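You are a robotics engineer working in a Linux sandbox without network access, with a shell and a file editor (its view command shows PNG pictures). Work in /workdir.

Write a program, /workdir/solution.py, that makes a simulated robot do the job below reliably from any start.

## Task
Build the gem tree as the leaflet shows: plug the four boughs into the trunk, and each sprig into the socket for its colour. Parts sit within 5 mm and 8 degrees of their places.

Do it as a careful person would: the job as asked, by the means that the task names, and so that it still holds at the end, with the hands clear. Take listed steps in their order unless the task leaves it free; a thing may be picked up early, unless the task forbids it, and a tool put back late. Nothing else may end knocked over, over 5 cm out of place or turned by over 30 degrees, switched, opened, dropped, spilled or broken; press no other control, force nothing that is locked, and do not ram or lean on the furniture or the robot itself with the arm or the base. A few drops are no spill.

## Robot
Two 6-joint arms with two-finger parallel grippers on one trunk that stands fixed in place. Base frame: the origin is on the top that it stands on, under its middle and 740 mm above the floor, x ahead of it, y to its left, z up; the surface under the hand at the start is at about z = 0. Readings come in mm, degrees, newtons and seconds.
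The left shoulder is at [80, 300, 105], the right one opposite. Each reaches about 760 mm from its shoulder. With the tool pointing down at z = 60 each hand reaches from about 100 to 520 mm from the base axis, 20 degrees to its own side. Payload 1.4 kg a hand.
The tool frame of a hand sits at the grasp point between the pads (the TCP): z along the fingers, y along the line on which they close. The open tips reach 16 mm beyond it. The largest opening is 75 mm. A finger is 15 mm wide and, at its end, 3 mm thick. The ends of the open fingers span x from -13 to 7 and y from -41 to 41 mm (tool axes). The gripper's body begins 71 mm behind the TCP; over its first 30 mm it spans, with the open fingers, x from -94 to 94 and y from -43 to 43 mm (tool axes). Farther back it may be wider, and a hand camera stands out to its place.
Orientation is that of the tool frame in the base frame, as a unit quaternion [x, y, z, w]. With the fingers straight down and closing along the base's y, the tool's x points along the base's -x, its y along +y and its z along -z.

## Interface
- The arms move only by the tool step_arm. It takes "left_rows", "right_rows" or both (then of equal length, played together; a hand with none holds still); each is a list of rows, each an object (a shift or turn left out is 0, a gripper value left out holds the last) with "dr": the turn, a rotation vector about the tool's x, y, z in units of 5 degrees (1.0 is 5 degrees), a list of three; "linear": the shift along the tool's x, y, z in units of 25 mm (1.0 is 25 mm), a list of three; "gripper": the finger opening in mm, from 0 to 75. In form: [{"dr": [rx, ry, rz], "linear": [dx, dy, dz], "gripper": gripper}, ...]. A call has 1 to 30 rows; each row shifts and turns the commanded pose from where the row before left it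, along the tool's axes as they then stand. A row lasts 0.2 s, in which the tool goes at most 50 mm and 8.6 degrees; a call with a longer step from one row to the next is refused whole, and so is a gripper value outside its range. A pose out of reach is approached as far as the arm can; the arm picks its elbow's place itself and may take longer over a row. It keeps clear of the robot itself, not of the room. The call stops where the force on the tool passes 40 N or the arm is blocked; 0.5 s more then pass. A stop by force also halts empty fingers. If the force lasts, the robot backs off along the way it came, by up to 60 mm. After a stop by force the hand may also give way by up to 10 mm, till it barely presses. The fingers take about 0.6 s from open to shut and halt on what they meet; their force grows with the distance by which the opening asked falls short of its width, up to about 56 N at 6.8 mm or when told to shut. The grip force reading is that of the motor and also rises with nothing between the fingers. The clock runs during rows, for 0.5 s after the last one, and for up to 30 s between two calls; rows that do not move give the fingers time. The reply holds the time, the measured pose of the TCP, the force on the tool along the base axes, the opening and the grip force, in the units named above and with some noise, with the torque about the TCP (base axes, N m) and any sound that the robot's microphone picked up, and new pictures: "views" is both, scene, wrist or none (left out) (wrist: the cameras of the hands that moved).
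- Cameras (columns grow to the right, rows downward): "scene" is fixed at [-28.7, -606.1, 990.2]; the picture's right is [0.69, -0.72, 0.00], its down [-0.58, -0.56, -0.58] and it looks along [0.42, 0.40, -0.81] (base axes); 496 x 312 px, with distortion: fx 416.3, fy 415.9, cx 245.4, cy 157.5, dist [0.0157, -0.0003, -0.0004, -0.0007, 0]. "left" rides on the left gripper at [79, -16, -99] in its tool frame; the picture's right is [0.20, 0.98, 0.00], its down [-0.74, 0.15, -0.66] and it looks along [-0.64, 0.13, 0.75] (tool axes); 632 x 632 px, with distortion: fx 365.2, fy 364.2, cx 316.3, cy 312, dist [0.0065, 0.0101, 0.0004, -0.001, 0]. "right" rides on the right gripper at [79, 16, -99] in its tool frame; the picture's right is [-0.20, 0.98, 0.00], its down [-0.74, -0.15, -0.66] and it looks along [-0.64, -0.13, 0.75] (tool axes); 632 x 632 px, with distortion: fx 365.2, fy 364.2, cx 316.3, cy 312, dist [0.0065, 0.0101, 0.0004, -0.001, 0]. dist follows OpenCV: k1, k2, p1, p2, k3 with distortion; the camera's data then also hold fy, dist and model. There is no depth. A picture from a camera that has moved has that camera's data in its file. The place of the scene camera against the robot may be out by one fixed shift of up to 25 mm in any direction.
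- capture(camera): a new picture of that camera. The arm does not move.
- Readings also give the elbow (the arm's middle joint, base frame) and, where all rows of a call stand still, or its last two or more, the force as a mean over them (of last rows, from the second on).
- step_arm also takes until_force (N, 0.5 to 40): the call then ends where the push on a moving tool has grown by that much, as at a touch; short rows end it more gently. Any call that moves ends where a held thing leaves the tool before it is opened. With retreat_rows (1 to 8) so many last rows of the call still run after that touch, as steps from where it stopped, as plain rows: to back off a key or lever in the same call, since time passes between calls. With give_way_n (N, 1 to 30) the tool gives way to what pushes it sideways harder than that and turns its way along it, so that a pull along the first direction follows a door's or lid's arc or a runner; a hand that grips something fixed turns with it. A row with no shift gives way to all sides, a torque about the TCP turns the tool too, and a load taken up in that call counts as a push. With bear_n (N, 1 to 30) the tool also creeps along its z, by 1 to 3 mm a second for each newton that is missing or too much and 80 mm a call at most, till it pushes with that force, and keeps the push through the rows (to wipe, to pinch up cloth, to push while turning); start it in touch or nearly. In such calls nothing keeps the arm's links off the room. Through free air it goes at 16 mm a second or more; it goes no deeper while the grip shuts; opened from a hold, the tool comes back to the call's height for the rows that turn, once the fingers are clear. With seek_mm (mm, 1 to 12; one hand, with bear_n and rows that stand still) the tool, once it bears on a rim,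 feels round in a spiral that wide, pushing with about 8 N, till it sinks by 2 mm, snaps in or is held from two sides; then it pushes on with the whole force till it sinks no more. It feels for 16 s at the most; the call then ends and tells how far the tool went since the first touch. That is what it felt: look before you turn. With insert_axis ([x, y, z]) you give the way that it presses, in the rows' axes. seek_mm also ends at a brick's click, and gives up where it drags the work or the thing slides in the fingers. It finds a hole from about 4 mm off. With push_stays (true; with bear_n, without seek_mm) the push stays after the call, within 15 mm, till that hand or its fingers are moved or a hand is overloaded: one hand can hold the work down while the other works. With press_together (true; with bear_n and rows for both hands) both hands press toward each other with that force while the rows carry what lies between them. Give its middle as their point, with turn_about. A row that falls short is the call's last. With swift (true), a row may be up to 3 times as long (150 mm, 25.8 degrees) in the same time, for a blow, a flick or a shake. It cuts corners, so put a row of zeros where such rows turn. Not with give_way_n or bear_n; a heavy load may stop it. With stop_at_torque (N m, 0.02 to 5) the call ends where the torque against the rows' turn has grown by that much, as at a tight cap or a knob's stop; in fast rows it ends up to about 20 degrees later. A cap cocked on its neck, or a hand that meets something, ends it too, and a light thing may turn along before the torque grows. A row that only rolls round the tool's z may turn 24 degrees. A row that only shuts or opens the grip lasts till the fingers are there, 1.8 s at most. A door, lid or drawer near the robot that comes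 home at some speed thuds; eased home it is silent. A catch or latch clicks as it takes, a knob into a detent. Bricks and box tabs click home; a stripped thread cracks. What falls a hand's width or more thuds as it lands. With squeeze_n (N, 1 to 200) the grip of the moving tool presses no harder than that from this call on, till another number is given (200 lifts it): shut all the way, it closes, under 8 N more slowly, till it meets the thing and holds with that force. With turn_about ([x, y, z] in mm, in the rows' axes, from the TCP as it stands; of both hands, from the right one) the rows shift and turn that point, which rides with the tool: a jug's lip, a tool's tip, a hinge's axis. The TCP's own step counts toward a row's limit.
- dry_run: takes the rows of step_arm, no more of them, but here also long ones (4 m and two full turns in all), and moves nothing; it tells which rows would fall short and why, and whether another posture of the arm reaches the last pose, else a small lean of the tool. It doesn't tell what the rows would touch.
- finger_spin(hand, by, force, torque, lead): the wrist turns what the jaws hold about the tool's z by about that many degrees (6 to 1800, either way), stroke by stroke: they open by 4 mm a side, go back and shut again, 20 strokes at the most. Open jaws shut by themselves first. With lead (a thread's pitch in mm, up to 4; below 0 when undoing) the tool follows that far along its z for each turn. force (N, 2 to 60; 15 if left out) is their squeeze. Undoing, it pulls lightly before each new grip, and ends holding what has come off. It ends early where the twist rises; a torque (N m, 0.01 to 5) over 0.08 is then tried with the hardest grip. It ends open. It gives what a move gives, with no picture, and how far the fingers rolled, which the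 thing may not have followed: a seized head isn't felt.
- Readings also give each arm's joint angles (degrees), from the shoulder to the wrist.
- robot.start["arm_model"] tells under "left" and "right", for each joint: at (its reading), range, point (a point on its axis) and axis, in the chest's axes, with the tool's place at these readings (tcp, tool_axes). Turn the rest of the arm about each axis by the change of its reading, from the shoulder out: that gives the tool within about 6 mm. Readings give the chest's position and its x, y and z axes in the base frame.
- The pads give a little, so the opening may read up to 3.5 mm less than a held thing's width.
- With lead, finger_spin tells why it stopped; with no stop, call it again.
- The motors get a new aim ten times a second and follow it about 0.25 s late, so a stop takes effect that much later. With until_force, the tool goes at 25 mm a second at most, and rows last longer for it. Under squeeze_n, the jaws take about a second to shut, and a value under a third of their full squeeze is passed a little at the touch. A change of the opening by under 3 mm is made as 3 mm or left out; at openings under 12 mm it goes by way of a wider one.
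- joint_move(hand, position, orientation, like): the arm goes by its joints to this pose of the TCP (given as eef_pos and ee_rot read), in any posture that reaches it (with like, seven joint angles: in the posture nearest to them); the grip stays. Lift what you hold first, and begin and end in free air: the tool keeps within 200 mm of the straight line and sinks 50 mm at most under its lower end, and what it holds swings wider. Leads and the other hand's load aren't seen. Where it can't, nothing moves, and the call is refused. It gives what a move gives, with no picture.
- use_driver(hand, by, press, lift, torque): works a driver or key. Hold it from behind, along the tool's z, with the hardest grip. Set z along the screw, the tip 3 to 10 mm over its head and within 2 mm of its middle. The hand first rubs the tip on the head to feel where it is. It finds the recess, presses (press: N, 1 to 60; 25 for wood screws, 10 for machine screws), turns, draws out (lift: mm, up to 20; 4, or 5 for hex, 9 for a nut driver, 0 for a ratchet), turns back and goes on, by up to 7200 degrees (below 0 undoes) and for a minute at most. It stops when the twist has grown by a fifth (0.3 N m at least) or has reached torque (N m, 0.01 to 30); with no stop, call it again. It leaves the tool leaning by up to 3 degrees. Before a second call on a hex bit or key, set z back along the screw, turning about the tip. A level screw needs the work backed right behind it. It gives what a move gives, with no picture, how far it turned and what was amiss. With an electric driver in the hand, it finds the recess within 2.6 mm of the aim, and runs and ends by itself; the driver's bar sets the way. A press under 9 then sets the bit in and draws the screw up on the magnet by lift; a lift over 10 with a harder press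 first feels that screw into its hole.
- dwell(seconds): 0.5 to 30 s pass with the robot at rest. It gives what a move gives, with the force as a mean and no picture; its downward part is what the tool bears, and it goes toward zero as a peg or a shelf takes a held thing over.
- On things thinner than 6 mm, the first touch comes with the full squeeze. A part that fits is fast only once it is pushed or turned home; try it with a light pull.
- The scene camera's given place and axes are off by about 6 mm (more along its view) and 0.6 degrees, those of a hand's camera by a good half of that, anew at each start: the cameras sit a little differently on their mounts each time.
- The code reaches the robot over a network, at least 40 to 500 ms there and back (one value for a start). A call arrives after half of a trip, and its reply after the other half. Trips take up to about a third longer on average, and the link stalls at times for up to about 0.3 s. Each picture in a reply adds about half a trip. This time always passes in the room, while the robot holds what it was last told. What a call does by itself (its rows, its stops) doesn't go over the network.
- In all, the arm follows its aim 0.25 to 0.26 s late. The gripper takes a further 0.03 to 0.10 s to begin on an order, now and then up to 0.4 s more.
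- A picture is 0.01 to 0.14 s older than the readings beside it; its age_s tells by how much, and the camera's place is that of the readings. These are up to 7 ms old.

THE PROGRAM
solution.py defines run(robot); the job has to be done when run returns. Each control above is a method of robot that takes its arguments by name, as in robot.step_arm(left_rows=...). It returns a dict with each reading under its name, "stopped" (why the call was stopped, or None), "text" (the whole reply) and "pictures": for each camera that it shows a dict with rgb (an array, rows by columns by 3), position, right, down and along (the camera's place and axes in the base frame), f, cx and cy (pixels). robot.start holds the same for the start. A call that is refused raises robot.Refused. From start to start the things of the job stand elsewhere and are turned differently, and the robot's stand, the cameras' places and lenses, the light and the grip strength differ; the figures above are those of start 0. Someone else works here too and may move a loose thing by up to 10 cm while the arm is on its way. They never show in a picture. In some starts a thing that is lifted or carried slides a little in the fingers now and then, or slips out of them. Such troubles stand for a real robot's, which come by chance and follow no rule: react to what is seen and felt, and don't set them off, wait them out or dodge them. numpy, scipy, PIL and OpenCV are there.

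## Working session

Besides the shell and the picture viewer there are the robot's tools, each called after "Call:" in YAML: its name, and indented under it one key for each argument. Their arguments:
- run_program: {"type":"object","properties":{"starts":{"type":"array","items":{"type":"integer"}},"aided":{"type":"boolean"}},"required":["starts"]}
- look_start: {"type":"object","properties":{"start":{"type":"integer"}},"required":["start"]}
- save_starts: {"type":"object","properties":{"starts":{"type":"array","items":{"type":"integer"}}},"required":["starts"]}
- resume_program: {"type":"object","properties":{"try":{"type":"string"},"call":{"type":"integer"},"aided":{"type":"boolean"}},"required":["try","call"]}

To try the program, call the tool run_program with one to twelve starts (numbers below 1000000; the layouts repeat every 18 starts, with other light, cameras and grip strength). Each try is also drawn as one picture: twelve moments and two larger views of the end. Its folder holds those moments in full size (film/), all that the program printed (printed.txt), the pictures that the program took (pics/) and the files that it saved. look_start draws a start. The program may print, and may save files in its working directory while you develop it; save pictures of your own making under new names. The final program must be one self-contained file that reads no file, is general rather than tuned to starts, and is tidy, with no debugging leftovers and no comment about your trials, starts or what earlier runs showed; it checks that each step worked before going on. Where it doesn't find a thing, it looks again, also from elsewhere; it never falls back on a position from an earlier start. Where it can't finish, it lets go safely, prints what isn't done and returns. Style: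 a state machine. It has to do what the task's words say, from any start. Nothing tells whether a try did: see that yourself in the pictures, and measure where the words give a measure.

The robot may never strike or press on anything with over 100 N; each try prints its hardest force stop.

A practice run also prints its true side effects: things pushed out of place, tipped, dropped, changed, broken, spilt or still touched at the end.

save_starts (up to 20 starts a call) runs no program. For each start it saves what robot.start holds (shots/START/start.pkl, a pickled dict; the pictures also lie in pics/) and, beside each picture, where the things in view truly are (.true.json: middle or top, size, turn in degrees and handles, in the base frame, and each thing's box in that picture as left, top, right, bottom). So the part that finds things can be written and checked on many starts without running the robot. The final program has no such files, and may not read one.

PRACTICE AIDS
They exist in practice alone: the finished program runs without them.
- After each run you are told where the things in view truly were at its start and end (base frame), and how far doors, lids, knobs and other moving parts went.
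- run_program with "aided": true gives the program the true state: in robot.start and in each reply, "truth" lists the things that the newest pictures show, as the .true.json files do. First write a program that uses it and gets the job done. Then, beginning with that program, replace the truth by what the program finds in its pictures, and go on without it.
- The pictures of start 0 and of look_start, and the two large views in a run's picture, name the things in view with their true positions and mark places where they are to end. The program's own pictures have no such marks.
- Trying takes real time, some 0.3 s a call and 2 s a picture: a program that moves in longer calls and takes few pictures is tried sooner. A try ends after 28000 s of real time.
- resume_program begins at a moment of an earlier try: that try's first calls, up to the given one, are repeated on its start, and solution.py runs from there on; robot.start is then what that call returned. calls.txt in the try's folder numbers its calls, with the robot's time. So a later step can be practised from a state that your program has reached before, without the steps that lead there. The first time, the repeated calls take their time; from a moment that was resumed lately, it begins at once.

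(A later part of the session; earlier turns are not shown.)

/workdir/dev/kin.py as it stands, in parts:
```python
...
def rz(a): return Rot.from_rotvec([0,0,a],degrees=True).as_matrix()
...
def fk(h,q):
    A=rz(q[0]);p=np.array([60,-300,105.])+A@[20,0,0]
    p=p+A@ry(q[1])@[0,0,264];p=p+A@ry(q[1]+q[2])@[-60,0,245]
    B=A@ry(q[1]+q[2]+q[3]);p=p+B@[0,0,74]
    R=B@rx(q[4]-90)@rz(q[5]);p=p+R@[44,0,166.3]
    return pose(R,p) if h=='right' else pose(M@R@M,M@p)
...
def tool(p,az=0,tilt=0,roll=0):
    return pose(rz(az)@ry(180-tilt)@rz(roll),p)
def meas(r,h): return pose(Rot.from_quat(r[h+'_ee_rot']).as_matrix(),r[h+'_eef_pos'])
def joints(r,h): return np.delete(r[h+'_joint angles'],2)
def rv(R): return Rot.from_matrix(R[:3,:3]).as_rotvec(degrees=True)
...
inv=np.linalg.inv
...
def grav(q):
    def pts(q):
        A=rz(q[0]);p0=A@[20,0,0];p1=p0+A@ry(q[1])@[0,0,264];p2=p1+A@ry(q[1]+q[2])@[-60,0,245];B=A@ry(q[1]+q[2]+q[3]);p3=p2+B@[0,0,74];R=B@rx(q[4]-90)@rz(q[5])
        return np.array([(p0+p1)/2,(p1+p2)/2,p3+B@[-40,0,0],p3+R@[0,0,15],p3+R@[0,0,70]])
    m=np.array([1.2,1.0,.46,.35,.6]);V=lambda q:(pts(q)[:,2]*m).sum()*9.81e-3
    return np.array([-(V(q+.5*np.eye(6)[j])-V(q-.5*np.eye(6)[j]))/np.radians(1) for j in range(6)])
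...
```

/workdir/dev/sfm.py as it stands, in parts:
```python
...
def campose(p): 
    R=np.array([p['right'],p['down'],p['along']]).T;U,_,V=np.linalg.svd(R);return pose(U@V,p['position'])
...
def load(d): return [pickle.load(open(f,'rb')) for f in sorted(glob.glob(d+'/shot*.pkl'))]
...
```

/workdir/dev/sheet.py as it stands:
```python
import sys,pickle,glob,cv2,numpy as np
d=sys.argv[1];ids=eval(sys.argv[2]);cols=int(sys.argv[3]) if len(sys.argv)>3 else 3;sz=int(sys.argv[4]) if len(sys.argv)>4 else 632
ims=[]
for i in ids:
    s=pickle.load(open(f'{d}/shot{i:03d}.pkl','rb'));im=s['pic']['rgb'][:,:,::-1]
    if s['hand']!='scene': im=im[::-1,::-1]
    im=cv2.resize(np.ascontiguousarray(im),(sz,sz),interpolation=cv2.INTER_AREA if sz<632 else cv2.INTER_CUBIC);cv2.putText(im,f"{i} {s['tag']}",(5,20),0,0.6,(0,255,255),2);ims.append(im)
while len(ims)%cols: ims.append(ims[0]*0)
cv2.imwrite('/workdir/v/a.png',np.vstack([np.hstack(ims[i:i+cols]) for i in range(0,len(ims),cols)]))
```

View /workdir/v/a.png

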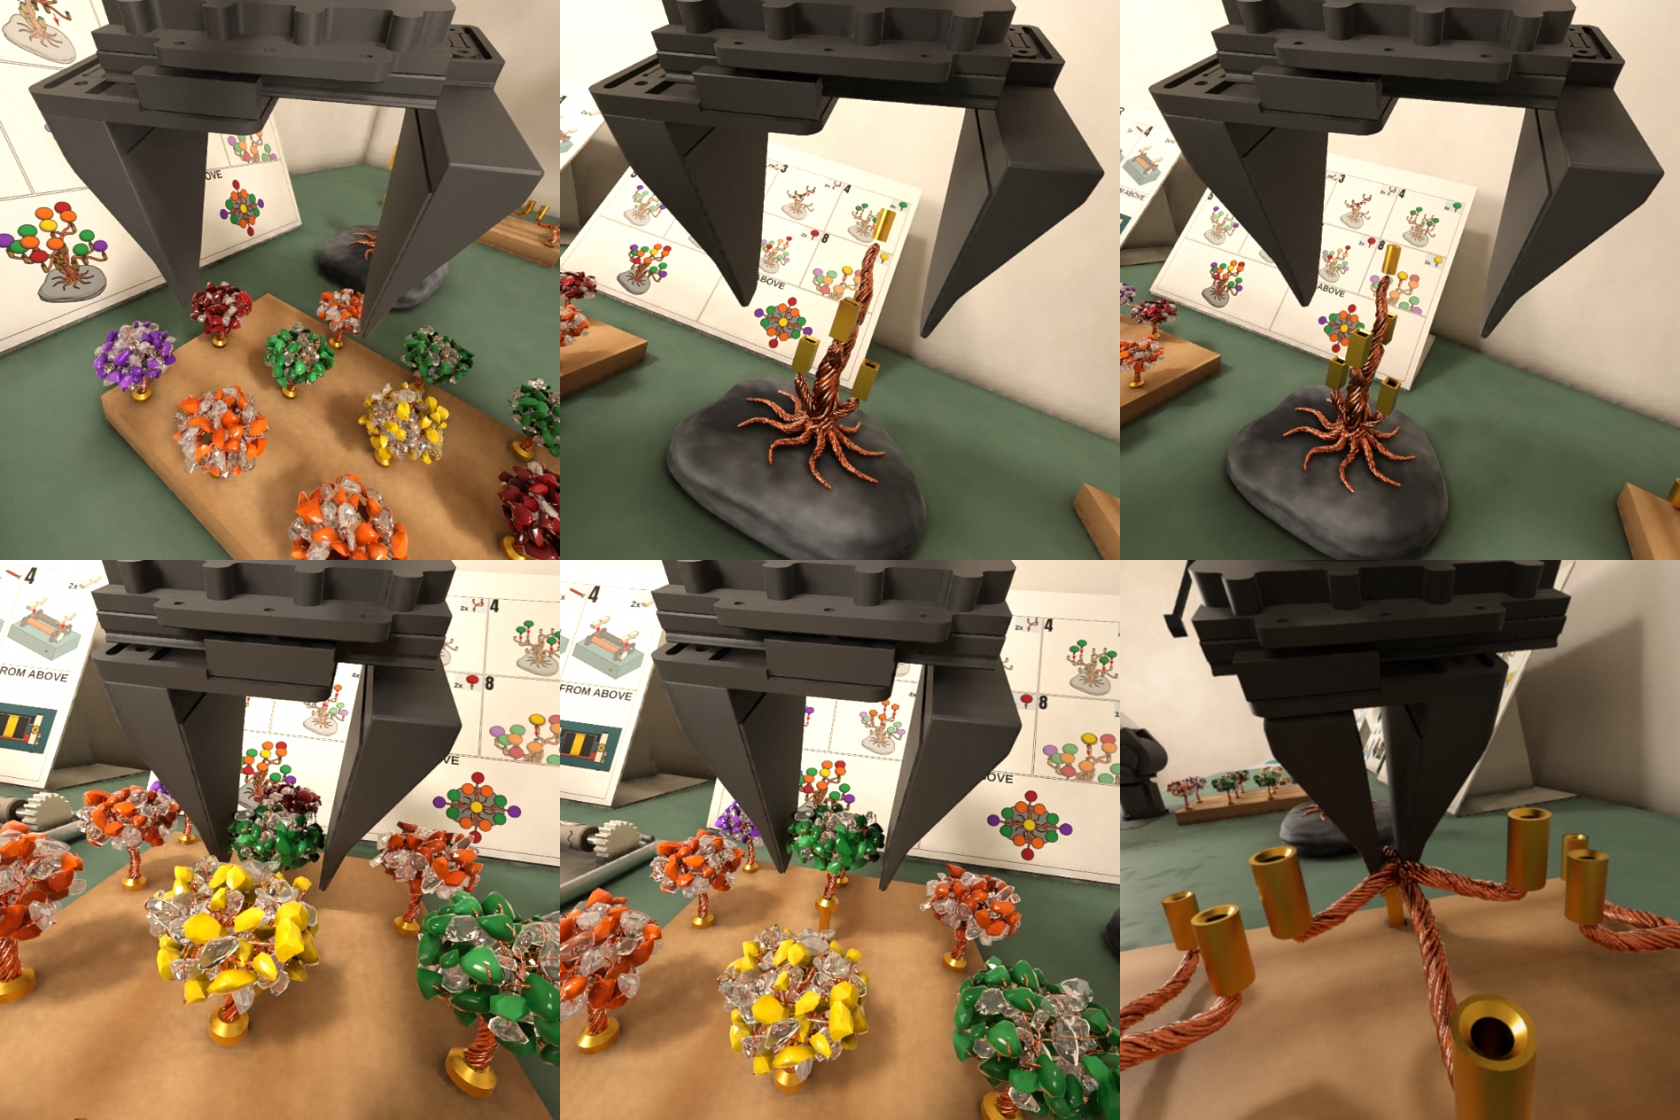

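View /workdir/v/b.png

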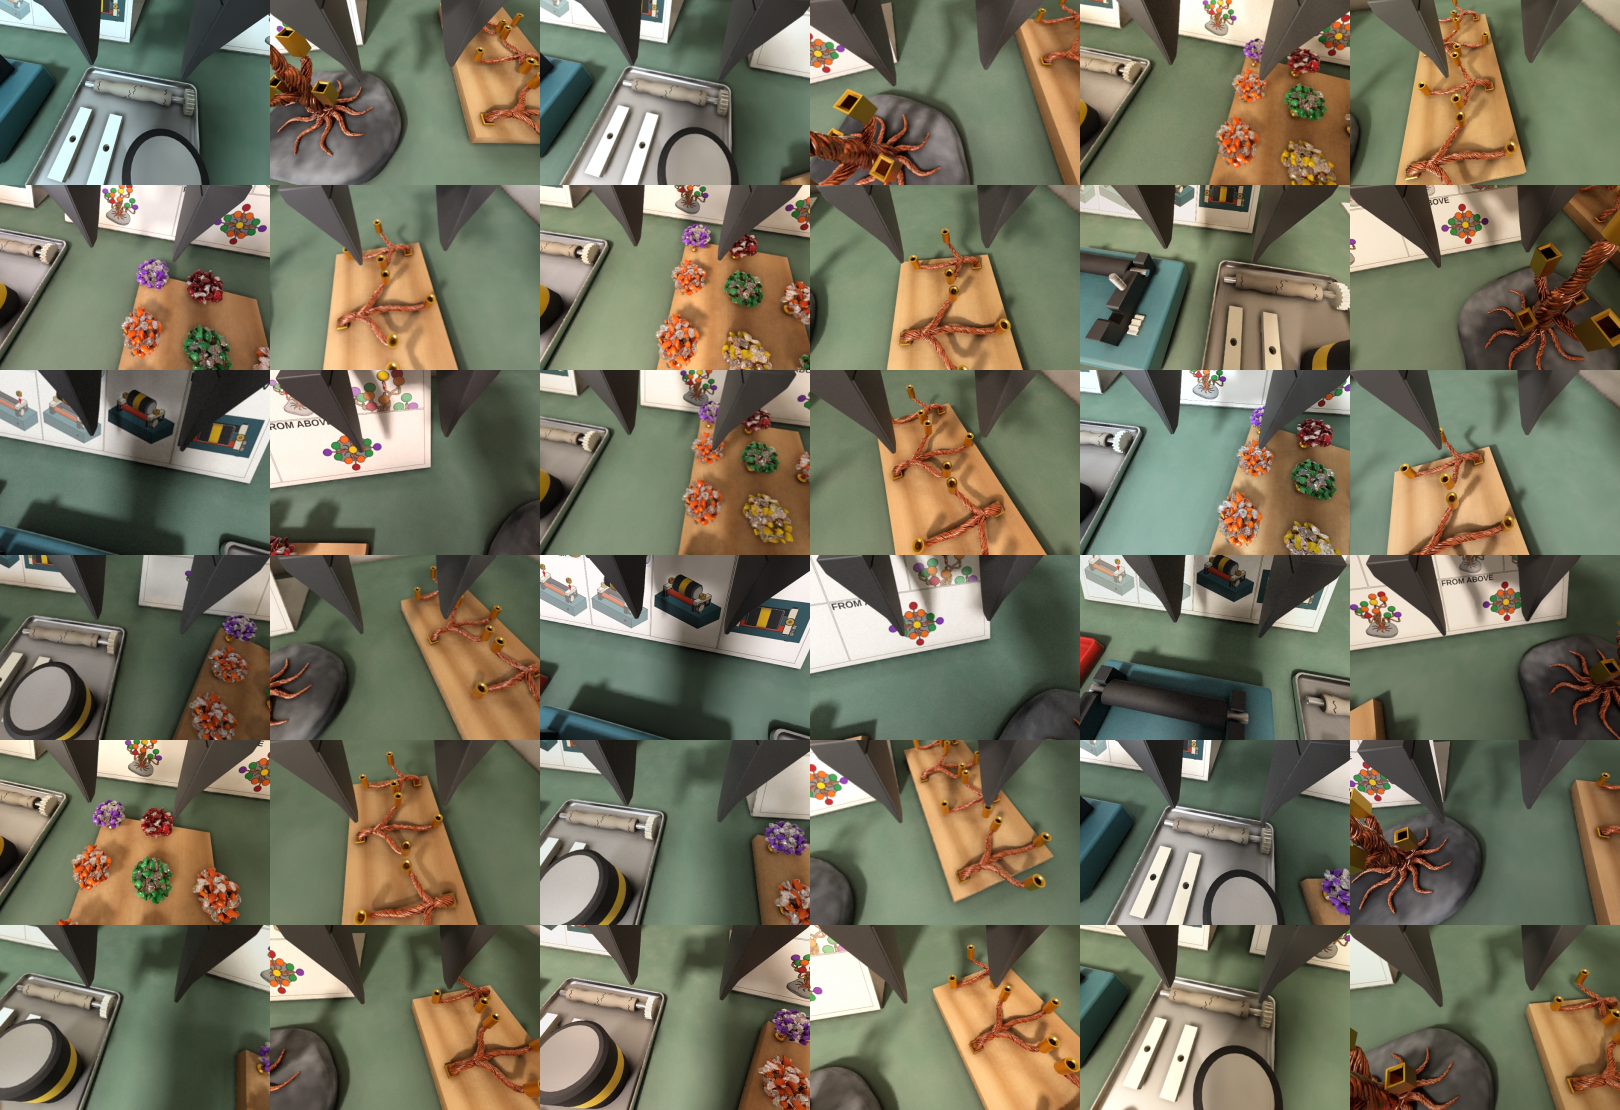

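```bash
cd /workdir; python3 - <<'E'
import json,glob,pickle,numpy as np,collections
sz=collections.defaultdict(set)
for k in range(18):
    for f in glob.glob(f'shots/{k}/pics/*.true.json'):
        for t in json.load(open(f))['things']: sz[t['name']].add(tuple(t['size']))
for k,v in sz.items(): print(k,v)
s=pickle.load(open('runs/005_start12/shot010.pkl','rb'))
print({k:v for k,v in s.items() if k.startswith('right')});print({k:v for k,v in s['pic'].items() if k!='rgb'})
np.set_printoptions(precision=2,suppress=True,linewidth=170)
print(pickle.load(open('runs/005_start12/ba2.pkl','rb'))[3].reshape(8,6))
T=json.load(open('shots/12/pics/000_scene.true.json'))['things']+json.load(open('shots/12/pics/000_left.true.json'))['things']
R=lambda a:np.array([[np.cos(a),-np.sin(a)],[np.sin(a),np.cos(a)]])
P={(t['name'],tuple(t['centre'])) for t in T if 'sprig' in t['name']}
c=np.mean([p[1][:2] for p in P],0);print(len(P),c)
for n,p in sorted(P,key=lambda x:x[1]): print(n[:6],R(np.radians(-3))@(np.array(p[:2])-[291,259]))
E
```

```text
copper trunk on its stone {(177.0, 139.0, 200.0)}
long copper bough {(111.0, 74.0, 66.0)}
short copper bough {(94.0, 72.0, 68.0)}
yellow citrine sprig {(42.0, 42.0, 62.0)}
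purple amethyst sprig {(42.0, 42.0, 62.0)}
green aventurine sprig {(42.0, 42.0, 62.0)}
red garnet sprig {(42.0, 42.0, 62.0)}
orange carnelian sprig {(42.0, 42.0, 62.0)}
{'right_eef_pos': [375.8, -78.7, 176.2], 'right_ee_rot': [0.739, -0.574, -0.013, -0.354], 'right_force': [1.7, 1.1, 1.0], 'right_mean force': [0.92, 0.61, 0.24], 'right_wrist_torque': [-0.06, 0.02, 0.0], 'right_opening': 75.2, 'right_finger_force': 0.1, 'right_joint angles': [35.5, -6.3, 0.0, 108.0, 38.4, 77.5, -64.4], 'right_elbow': [53.0, -304.9, 366.9], "right joints allow a turn about the tool's z of": [190.0, -50.0]}
{'position': array([ 350.9, -199.6,  209.2]), 'right': array([-0.9089,  0.0787, -0.4095]), 'down': array([-0.3742,  0.2796,  0.8842]), 'along': array([ 0.184 ,  0.9569, -0.2248]), 'f': 365.2, 'cx': 316.3, 'cy': 312.0, 'fy': 364.2, 'dist': array([ 0.0065,  0.0101,  0.0004, -0.001 ,  0.    ]), 'model': 'radial', 'age_s': 0.027}
[[-0.51  0.26  0.63  2.45 -0.84 -0.58]
 [-0.    0.06 -0.05  0.43  1.01 -0.  ]
 [-0.16 -0.05 -0.01 -0.02 -0.04 -0.03]
 [-2.89  1.03  1.08 -0.07 -0.1   0.28]
 [ 0.25  0.19  0.08  2.07 -0.14  2.45]
 [-0.    0.05  0.05  0.25  0.99 -0.  ]
 [-0.15 -0.04 -0.03 -0.04 -0.04 -0.02]
 [-2.06 -1.53 -2.18  0.08 -0.39 -0.38]]
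11 [285.55 259.18]
purple [-122.2    -0.61]
orange [-121.34  -60.73]
green  [-60.93  60.27]
red ga [-61.07   0.2 ]
green  [-60.22 -59.93]
yellow [0. 0.]
green  [  0.91 -59.13]
orange [60.27 60.93]
green  [61.13  0.8 ]
purple [121.4   61.73]
red ga [122.25   1.6 ]
```

```bash
cd /workdir/dev; python3 - <<'E'
from sfm import *
import json,collections
np.set_printoptions(precision=3,suppress=True)
for h in ('right','left'):
    L=[]
    for k in range(18):
        s=pickle.load(open(f'../shots/{k}/start.pkl','rb'));m=s['arm_model'][h]
        D=inv(fk(h,np.delete(m['at'],2)))@campose(s['pictures'][h]);L.append(np.r_[D[:3,3],rv(D)])
    print(h,np.mean(L,0),np.std(L,0))
    S=[x for x in load('../runs/005_start12') if x['hand']==h];L=[];L2=[]
    for x in S:
        D=inv(meas(x,h))@campose(x['pic']);L.append(np.r_[D[:3,3],rv(D)])
        D=inv(fk(h,joints(x,h)))@campose(x['pic']);L2.append(np.r_[D[:3,3],rv(D)])
    print(np.mean(L,0),np.std(L,0));print(np.mean(L2,0),np.std(L2,0))
cnt=collections.Counter()
for k in range(18):
    P={}
    for f in glob.glob(f'../shots/{k}/pics/*.true.json'):
        for t in json.load(open(f))['things']:
            if 'sprig' in t['name']: P[(t['name'][:3],tuple(t['centre'][:2]))]=t['yaw']
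    y=[p for p in P if p[0]=='yel']
    if not y: continue
    for p in P:
        v=rz(-P[y[0]]-90)[:2,:2]@(np.array(p[1])-y[0][1]);cnt[(p[0],int(round(v[0]/61)),int(round(v[1]/60)))]+=1
print(sorted(cnt.items(),key=lambda x:x[0][1:]))
E
cd ..; python3 dev/sheet.py runs/005_start12 "[52,53,57,59,61,63]" 3 560
```

```text
right [ 78.953  16.302 -99.952 -29.493 -36.246  96.835] [0.327 0.252 0.148 0.07  0.066 0.054]
[ 78.574  16.404 -99.703 -29.463 -36.235  96.774] [0.301 0.367 0.204 0.071 0.073 0.049]
[ 78.599  16.416 -99.738 -29.464 -36.239  96.773] [0.274 0.356 0.255 0.062 0.082 0.06 ]
left [  79.207  -16.446 -100.41   -34.34   -27.965   74.713] [0.734 0.986 0.268 0.062 0.067 0.051]
[ 78.452 -17.097 -99.932 -34.355 -27.96   74.625] [0.75  0.758 0.477 0.071 0.062 0.043]
[  78.407  -17.113 -100.033  -34.336  -27.969   74.635] [0.762 0.792 0.478 0.068 0.067 0.05 ]
[(('ora', -2, -1), 17), (('pur', -2, 0), 18), (('gre', -1, -1), 18), (('red', -1, 0), 18), (('gre', -1, 1), 17), (('gre', 0, -1), 18), (('yel', 0, 0), 18), (('ora', 0, 1), 7), (('ora', 1, -1), 2), (('gre', 1, 0), 18), (('ora', 1, 1), 17), (('red', 2, 0), 16), (('pur', 2, 1), 18)]
```

View /workdir/v/a.png

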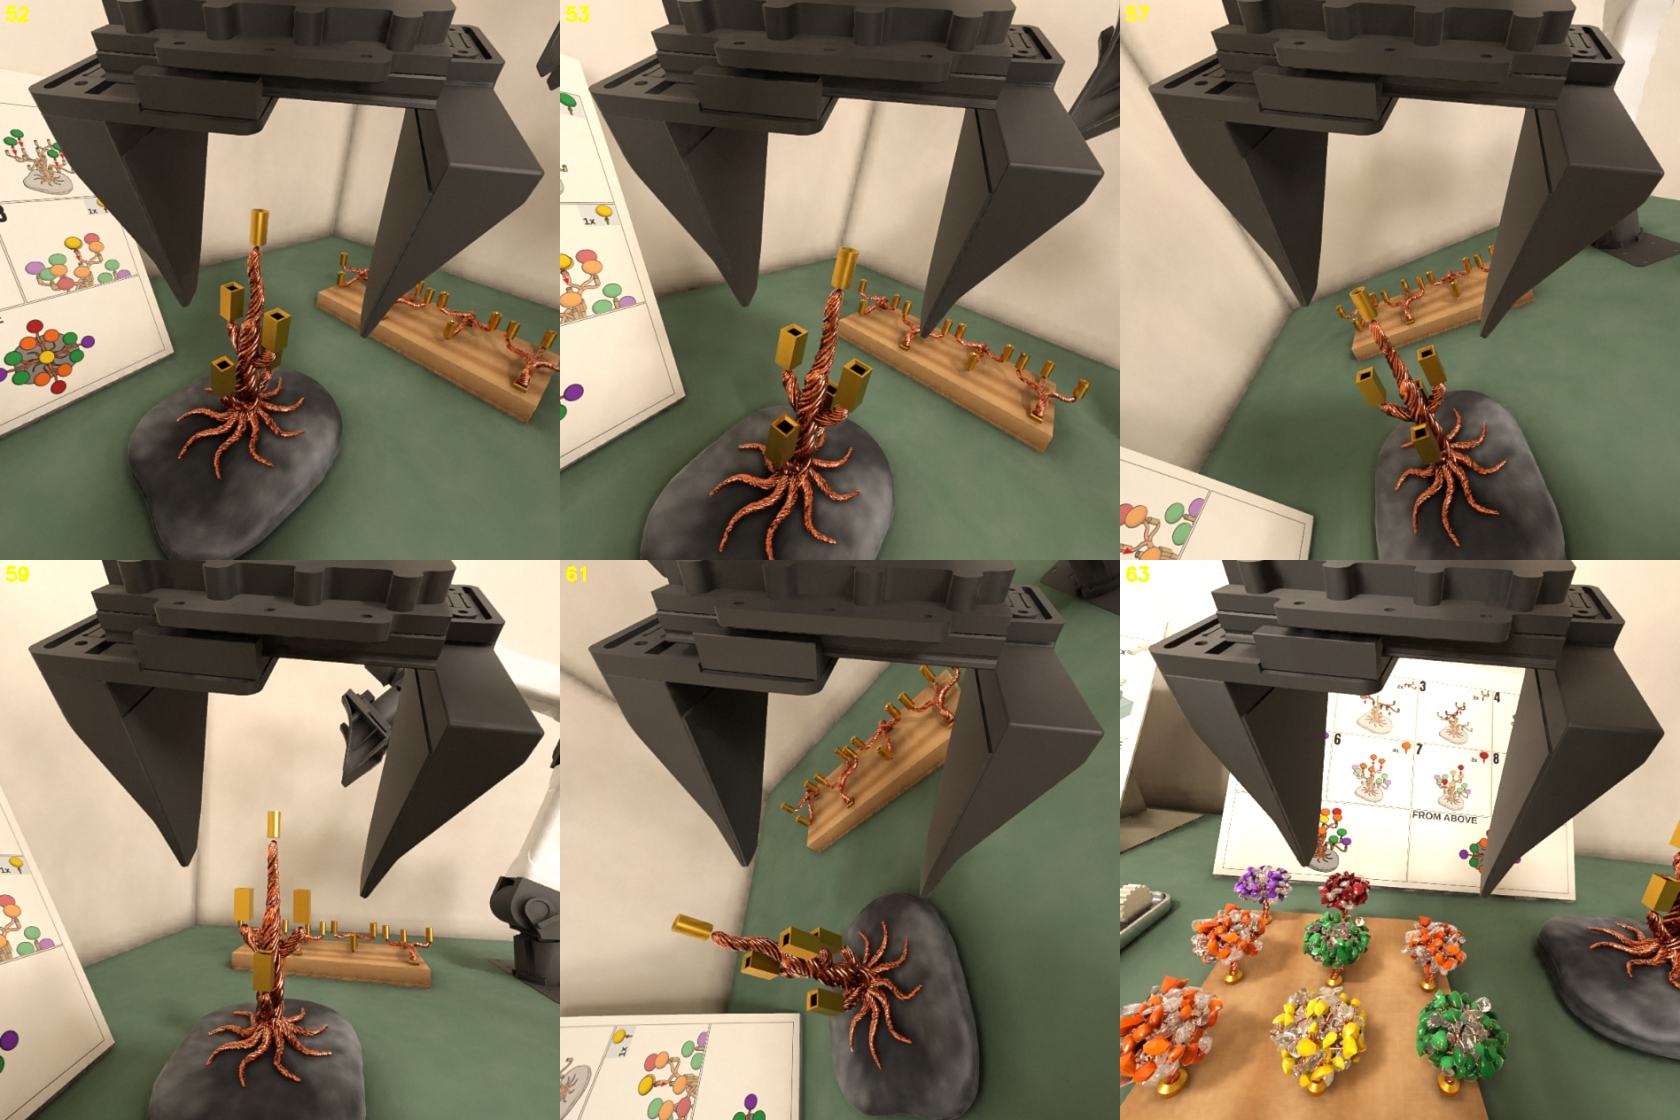

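```bash
mkdir -p /workdir/src; cd /workdir/src; cat > a_base.py <<'E'
"""Builds the gem tree: four boughs into the trunk, then each sprig into the cup for its colour.

The hand cameras match solid models of the parts to their pictures.  One Kalman filter holds
the places of all things together with the errors of the arms and of the camera mounts.
A planner picks arm, grip and path for each part, and a state machine does and checks each step.
Units are mm, degrees and newtons; poses are 4 x 4 matrices in the base frame.
"""
import itertools
from types import SimpleNamespace

import cv2
import numpy as np
from numpy.linalg import inv, norm
from scipy.spatial import ConvexHull
from scipy.spatial.transform import Rotation

RNG = np.random.default_rng(0)
X, Y, Z = 0, 1, 2


# ---------------------------------------------------------------- poses

def shift(x=0.0, y=0.0, z=0.0):
    x, y, z = np.broadcast_arrays(x, y, z)
    pose = np.tile(np.eye(4), x.shape + (1, 1))
    pose[..., X, 3], pose[..., Y, 3], pose[..., Z, 3] = x, y, z
    return pose


def turn(axis, degrees):
    angle = np.radians(degrees)
    pose = np.tile(np.eye(4), angle.shape + (1, 1))
    i, j = (axis + 1) % 3, (axis + 2) % 3
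    pose[..., i, i] = pose[..., j, j] = np.cos(angle)
    pose[..., j, i], pose[..., i, j] = np.sin(angle), -np.sin(angle)
    return pose


def to_pose(vector):
    """The pose of a shift and a rotation vector."""
    vector = np.asarray(vector, float)
    pose = np.tile(np.eye(4), vector.shape[:-1] + (1, 1))
    pose[..., :3, :3] = Rotation.from_rotvec(np.radians(vector[..., 3:])).as_matrix()
    pose[..., :3, 3] = vector[..., :3]
    return pose


def to_vector(pose):
    rotation = np.degrees(Rotation.from_matrix(pose[..., :3, :3]).as_rotvec())
    return np.concatenate([pose[..., :3, 3], rotation], -1)


def carry(pose, points):
    return np.asarray(points, float) @ pose[..., :3, :3].swapaxes(-1, -2) + pose[..., None, :3, 3]


def twists(axes, origin):
    """Columns: how the world moves for a shift along, and a turn about, each of these axes."""
    x, y, z = np.radians(origin)
    out = np.zeros((6, 6))
    out[:3, :3] = out[3:, 3:] = axes
    out[:3, 3:] = np.array([[0, -z, y], [z, 0, -x], [-y, x, 0]]) @ axes
    return out


def angle_between(a, b):
    return np.degrees(np.arccos(np.clip(np.sum(a * b, -1) / (norm(a, axis=-1) * norm(b, axis=-1)), -1, 1)))


def grid(*ranges):
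    return np.array(list(itertools.product(*ranges)), float)


# ---------------------------------------------------------------- the arms' kinematics

SIDE = {"right": 1, "left": -1}
JOINT_AXES = (Z, Y, Y, Y, X, Z)
JOINT_LOW = np.array([-145.0, -85, 5, -85, 5, -115])
JOINT_HIGH = np.array([170.0, 115, 170, 85, 175, 115])
LINKS = shift([60, 20, 0, -60, 0, 0, 44], 0, [105, 0, 264, 245, 74, 0, 166.3])
CAMERA = {"right": to_pose([79, 16, -100, -29.5, -36.27, 96.8]),
          "left": to_pose([79, -16, -100, -34.3, -27.96, 74.7])}


def joint_signs(hand):
    side = SIDE[hand]
    return np.array([side, 1, 1, 1, side, side])


def joint_frames(hand, joints):
    """The frames of the six joints and of the tool."""
    angles = (np.asarray(joints, float) - [0, 0, 0, 0, 90, 0]) * joint_signs(hand)
    frames = [shift(y=-300 * SIDE[hand])]
    for k, axis in enumerate(JOINT_AXES):
        frames.append(frames[-1] @ LINKS[k] @ turn(axis, angles[..., k]))
    return frames[1:] + [frames[-1] @ LINKS[6]]


def tool_pose(hand, joints):
    return joint_frames(hand, joints)[-1]


def joint_twists(hand, frames):
    columns = [twists(f[:3, :3], f[:3, 3])[:, 3 + axis] for f, axis in zip(frames, JOINT_AXES)]
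    return np.array(columns).T * joint_signs(hand)


def solve_joints(hand, pose):
    """The joint angles for a tool pose, NaN where the arm is too short."""
    mirror = np.diag([1.0, SIDE[hand], 1, 1])
    wrist = inv(LINKS[0]) @ shift(y=300) @ mirror @ pose @ mirror @ inv(LINKS[6])
    swing = np.degrees(np.arctan2(wrist[..., Y, 3], wrist[..., X, 3]))
    wrist = turn(Z, -swing) @ wrist
    pitch = np.arctan2(wrist[..., X, Z], wrist[..., Z, Z]) % (2 * np.pi)
    out = wrist[..., X, 3] - LINKS[1, X, 3] - LINKS[4, Z, 3] * np.sin(pitch)
    up = wrist[..., Z, 3] - LINKS[4, Z, 3] * np.cos(pitch)
    upper, fore = LINKS[2, Z, 3], norm(LINKS[3, :3, 3])
    cosine = (out ** 2 + up ** 2 - upper ** 2 - fore ** 2) / (2 * upper * fore)
    bend = np.arccos(np.where(abs(cosine) < 1, cosine, np.nan))
    shoulder = np.arctan2(out, up) - np.arctan2(fore * np.sin(bend), upper + fore * np.cos(bend))
    elbow = bend - np.arctan2(LINKS[3, X, 3], LINKS[3, Z, 3])
    yaw = np.arccos(np.clip(wrist[..., Y, Z], -1, 1))
    roll = np.arctan2(wrist[..., Y, X], wrist[..., Y, Y])
    return np.stack([swing, *np.degrees([shoulder, elbow, pitch - shoulder - elbow, yaw, roll])], -1)


def joint_room(joints):
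    """Degrees left to the nearest joint limit."""
    return np.nan_to_num(np.minimum(joints - JOINT_LOW, JOINT_HIGH - joints).min(-1), nan=-99)


def gravity_torques(hand, frames):
    """N m on each joint from the weight of the links beyond it."""
    masses = [(1, 1.2, (0, 0, 132)), (2, 1.0, (-30, 0, 122)), (3, 0.46, (-40, 0, 74)),
              (4, 0.35, (0, 0, 15)), (4, 0.6, (0, 0, 70))]
    moves, torques = joint_twists(hand, frames), np.zeros(6)
    for link, mass, centre in masses:
        rise = moves[Z] + np.cross(np.radians(moves[3:].T), carry(frames[link], [centre])[0])[:, Z]
        torques[:link + 1] -= np.degrees(mass * 9.81e-3 * rise[:link + 1])
    return torques
E
cd ../dev; python3 - <<'E'
import kin,numpy as np,time
exec(open('../src/a_base.py').read())
for h in SIDE:
    q=RNG.uniform([-60,-20,60,0,40,-100],[60,60,120,80,140,100],(5,6))
    T=tool_pose(h,q);print(abs(T-np.array([kin.fk(h,x) for x in q])).max(),abs(solve_joints(h,T)-q).max(),abs(solve_joints(h,T[0])-q[0]).max())
    print(gravity_torques(h,joint_frames(h,q[0])),kin.grav(q[0]))
    J=joint_twists(h,joint_frames(h,q[0]));d=RNG.normal(size=6)*.01;t=J@d;p=T[0][:3,3];print(t[:3]+np.cross(np.radians(t[3:]),p),tool_pose(h,q[0]+d)[:3,3]-p)
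t=time.time();[joint_frames(h,q[0]) for _ in range(100)];print((time.time()-t)/100)
t=time.time();[gravity_torques(h,joint_frames(h,q[0])) for _ in range(100)];print((time.time()-t)/100)
E
cd ..; python3 - <<'E'
import sys,pickle,cv2,numpy as np
ims=[]
for d,i in [('006',7),('006',8),('006',18),('006',19),('006',20),('006',16)]:
    s=pickle.load(open(f'runs/{d}_start12/shot{i:03d}.pkl','rb'));im=s['pic']['rgb'][::-1,::-1,::-1]
    ims.append(cv2.resize(np.ascontiguousarray(im[280:600,156:476] if i!=16 else im[260:632,130:502]),(560,560),interpolation=cv2.INTER_CUBIC))
cv2.imwrite('v/a.png',np.vstack([np.hstack(ims[:3]),np.hstack(ims[3:])]))
E
```

```text
2.2737367544323206e-13 2.842170943040401e-14 7.549516567451064e-15
[0.   5.06 4.85 1.22 0.1  0.  ] [-0.    5.07  4.85  1.22  0.1  -0.  ]
[-0.   -0.09  0.01] [-0.   -0.09  0.01]
1.7053025658242404e-13 2.842170943040401e-14 2.842170943040401e-14
[ 0.    7.95  1.88 -0.23 -0.06  0.  ] [ 0.    7.95  1.88 -0.23 -0.06 -0.  ]
[-0.02 -0.07 -0.09] [-0.02 -0.07 -0.09]
5.907297134399414e-05
0.00020720958709716797
```

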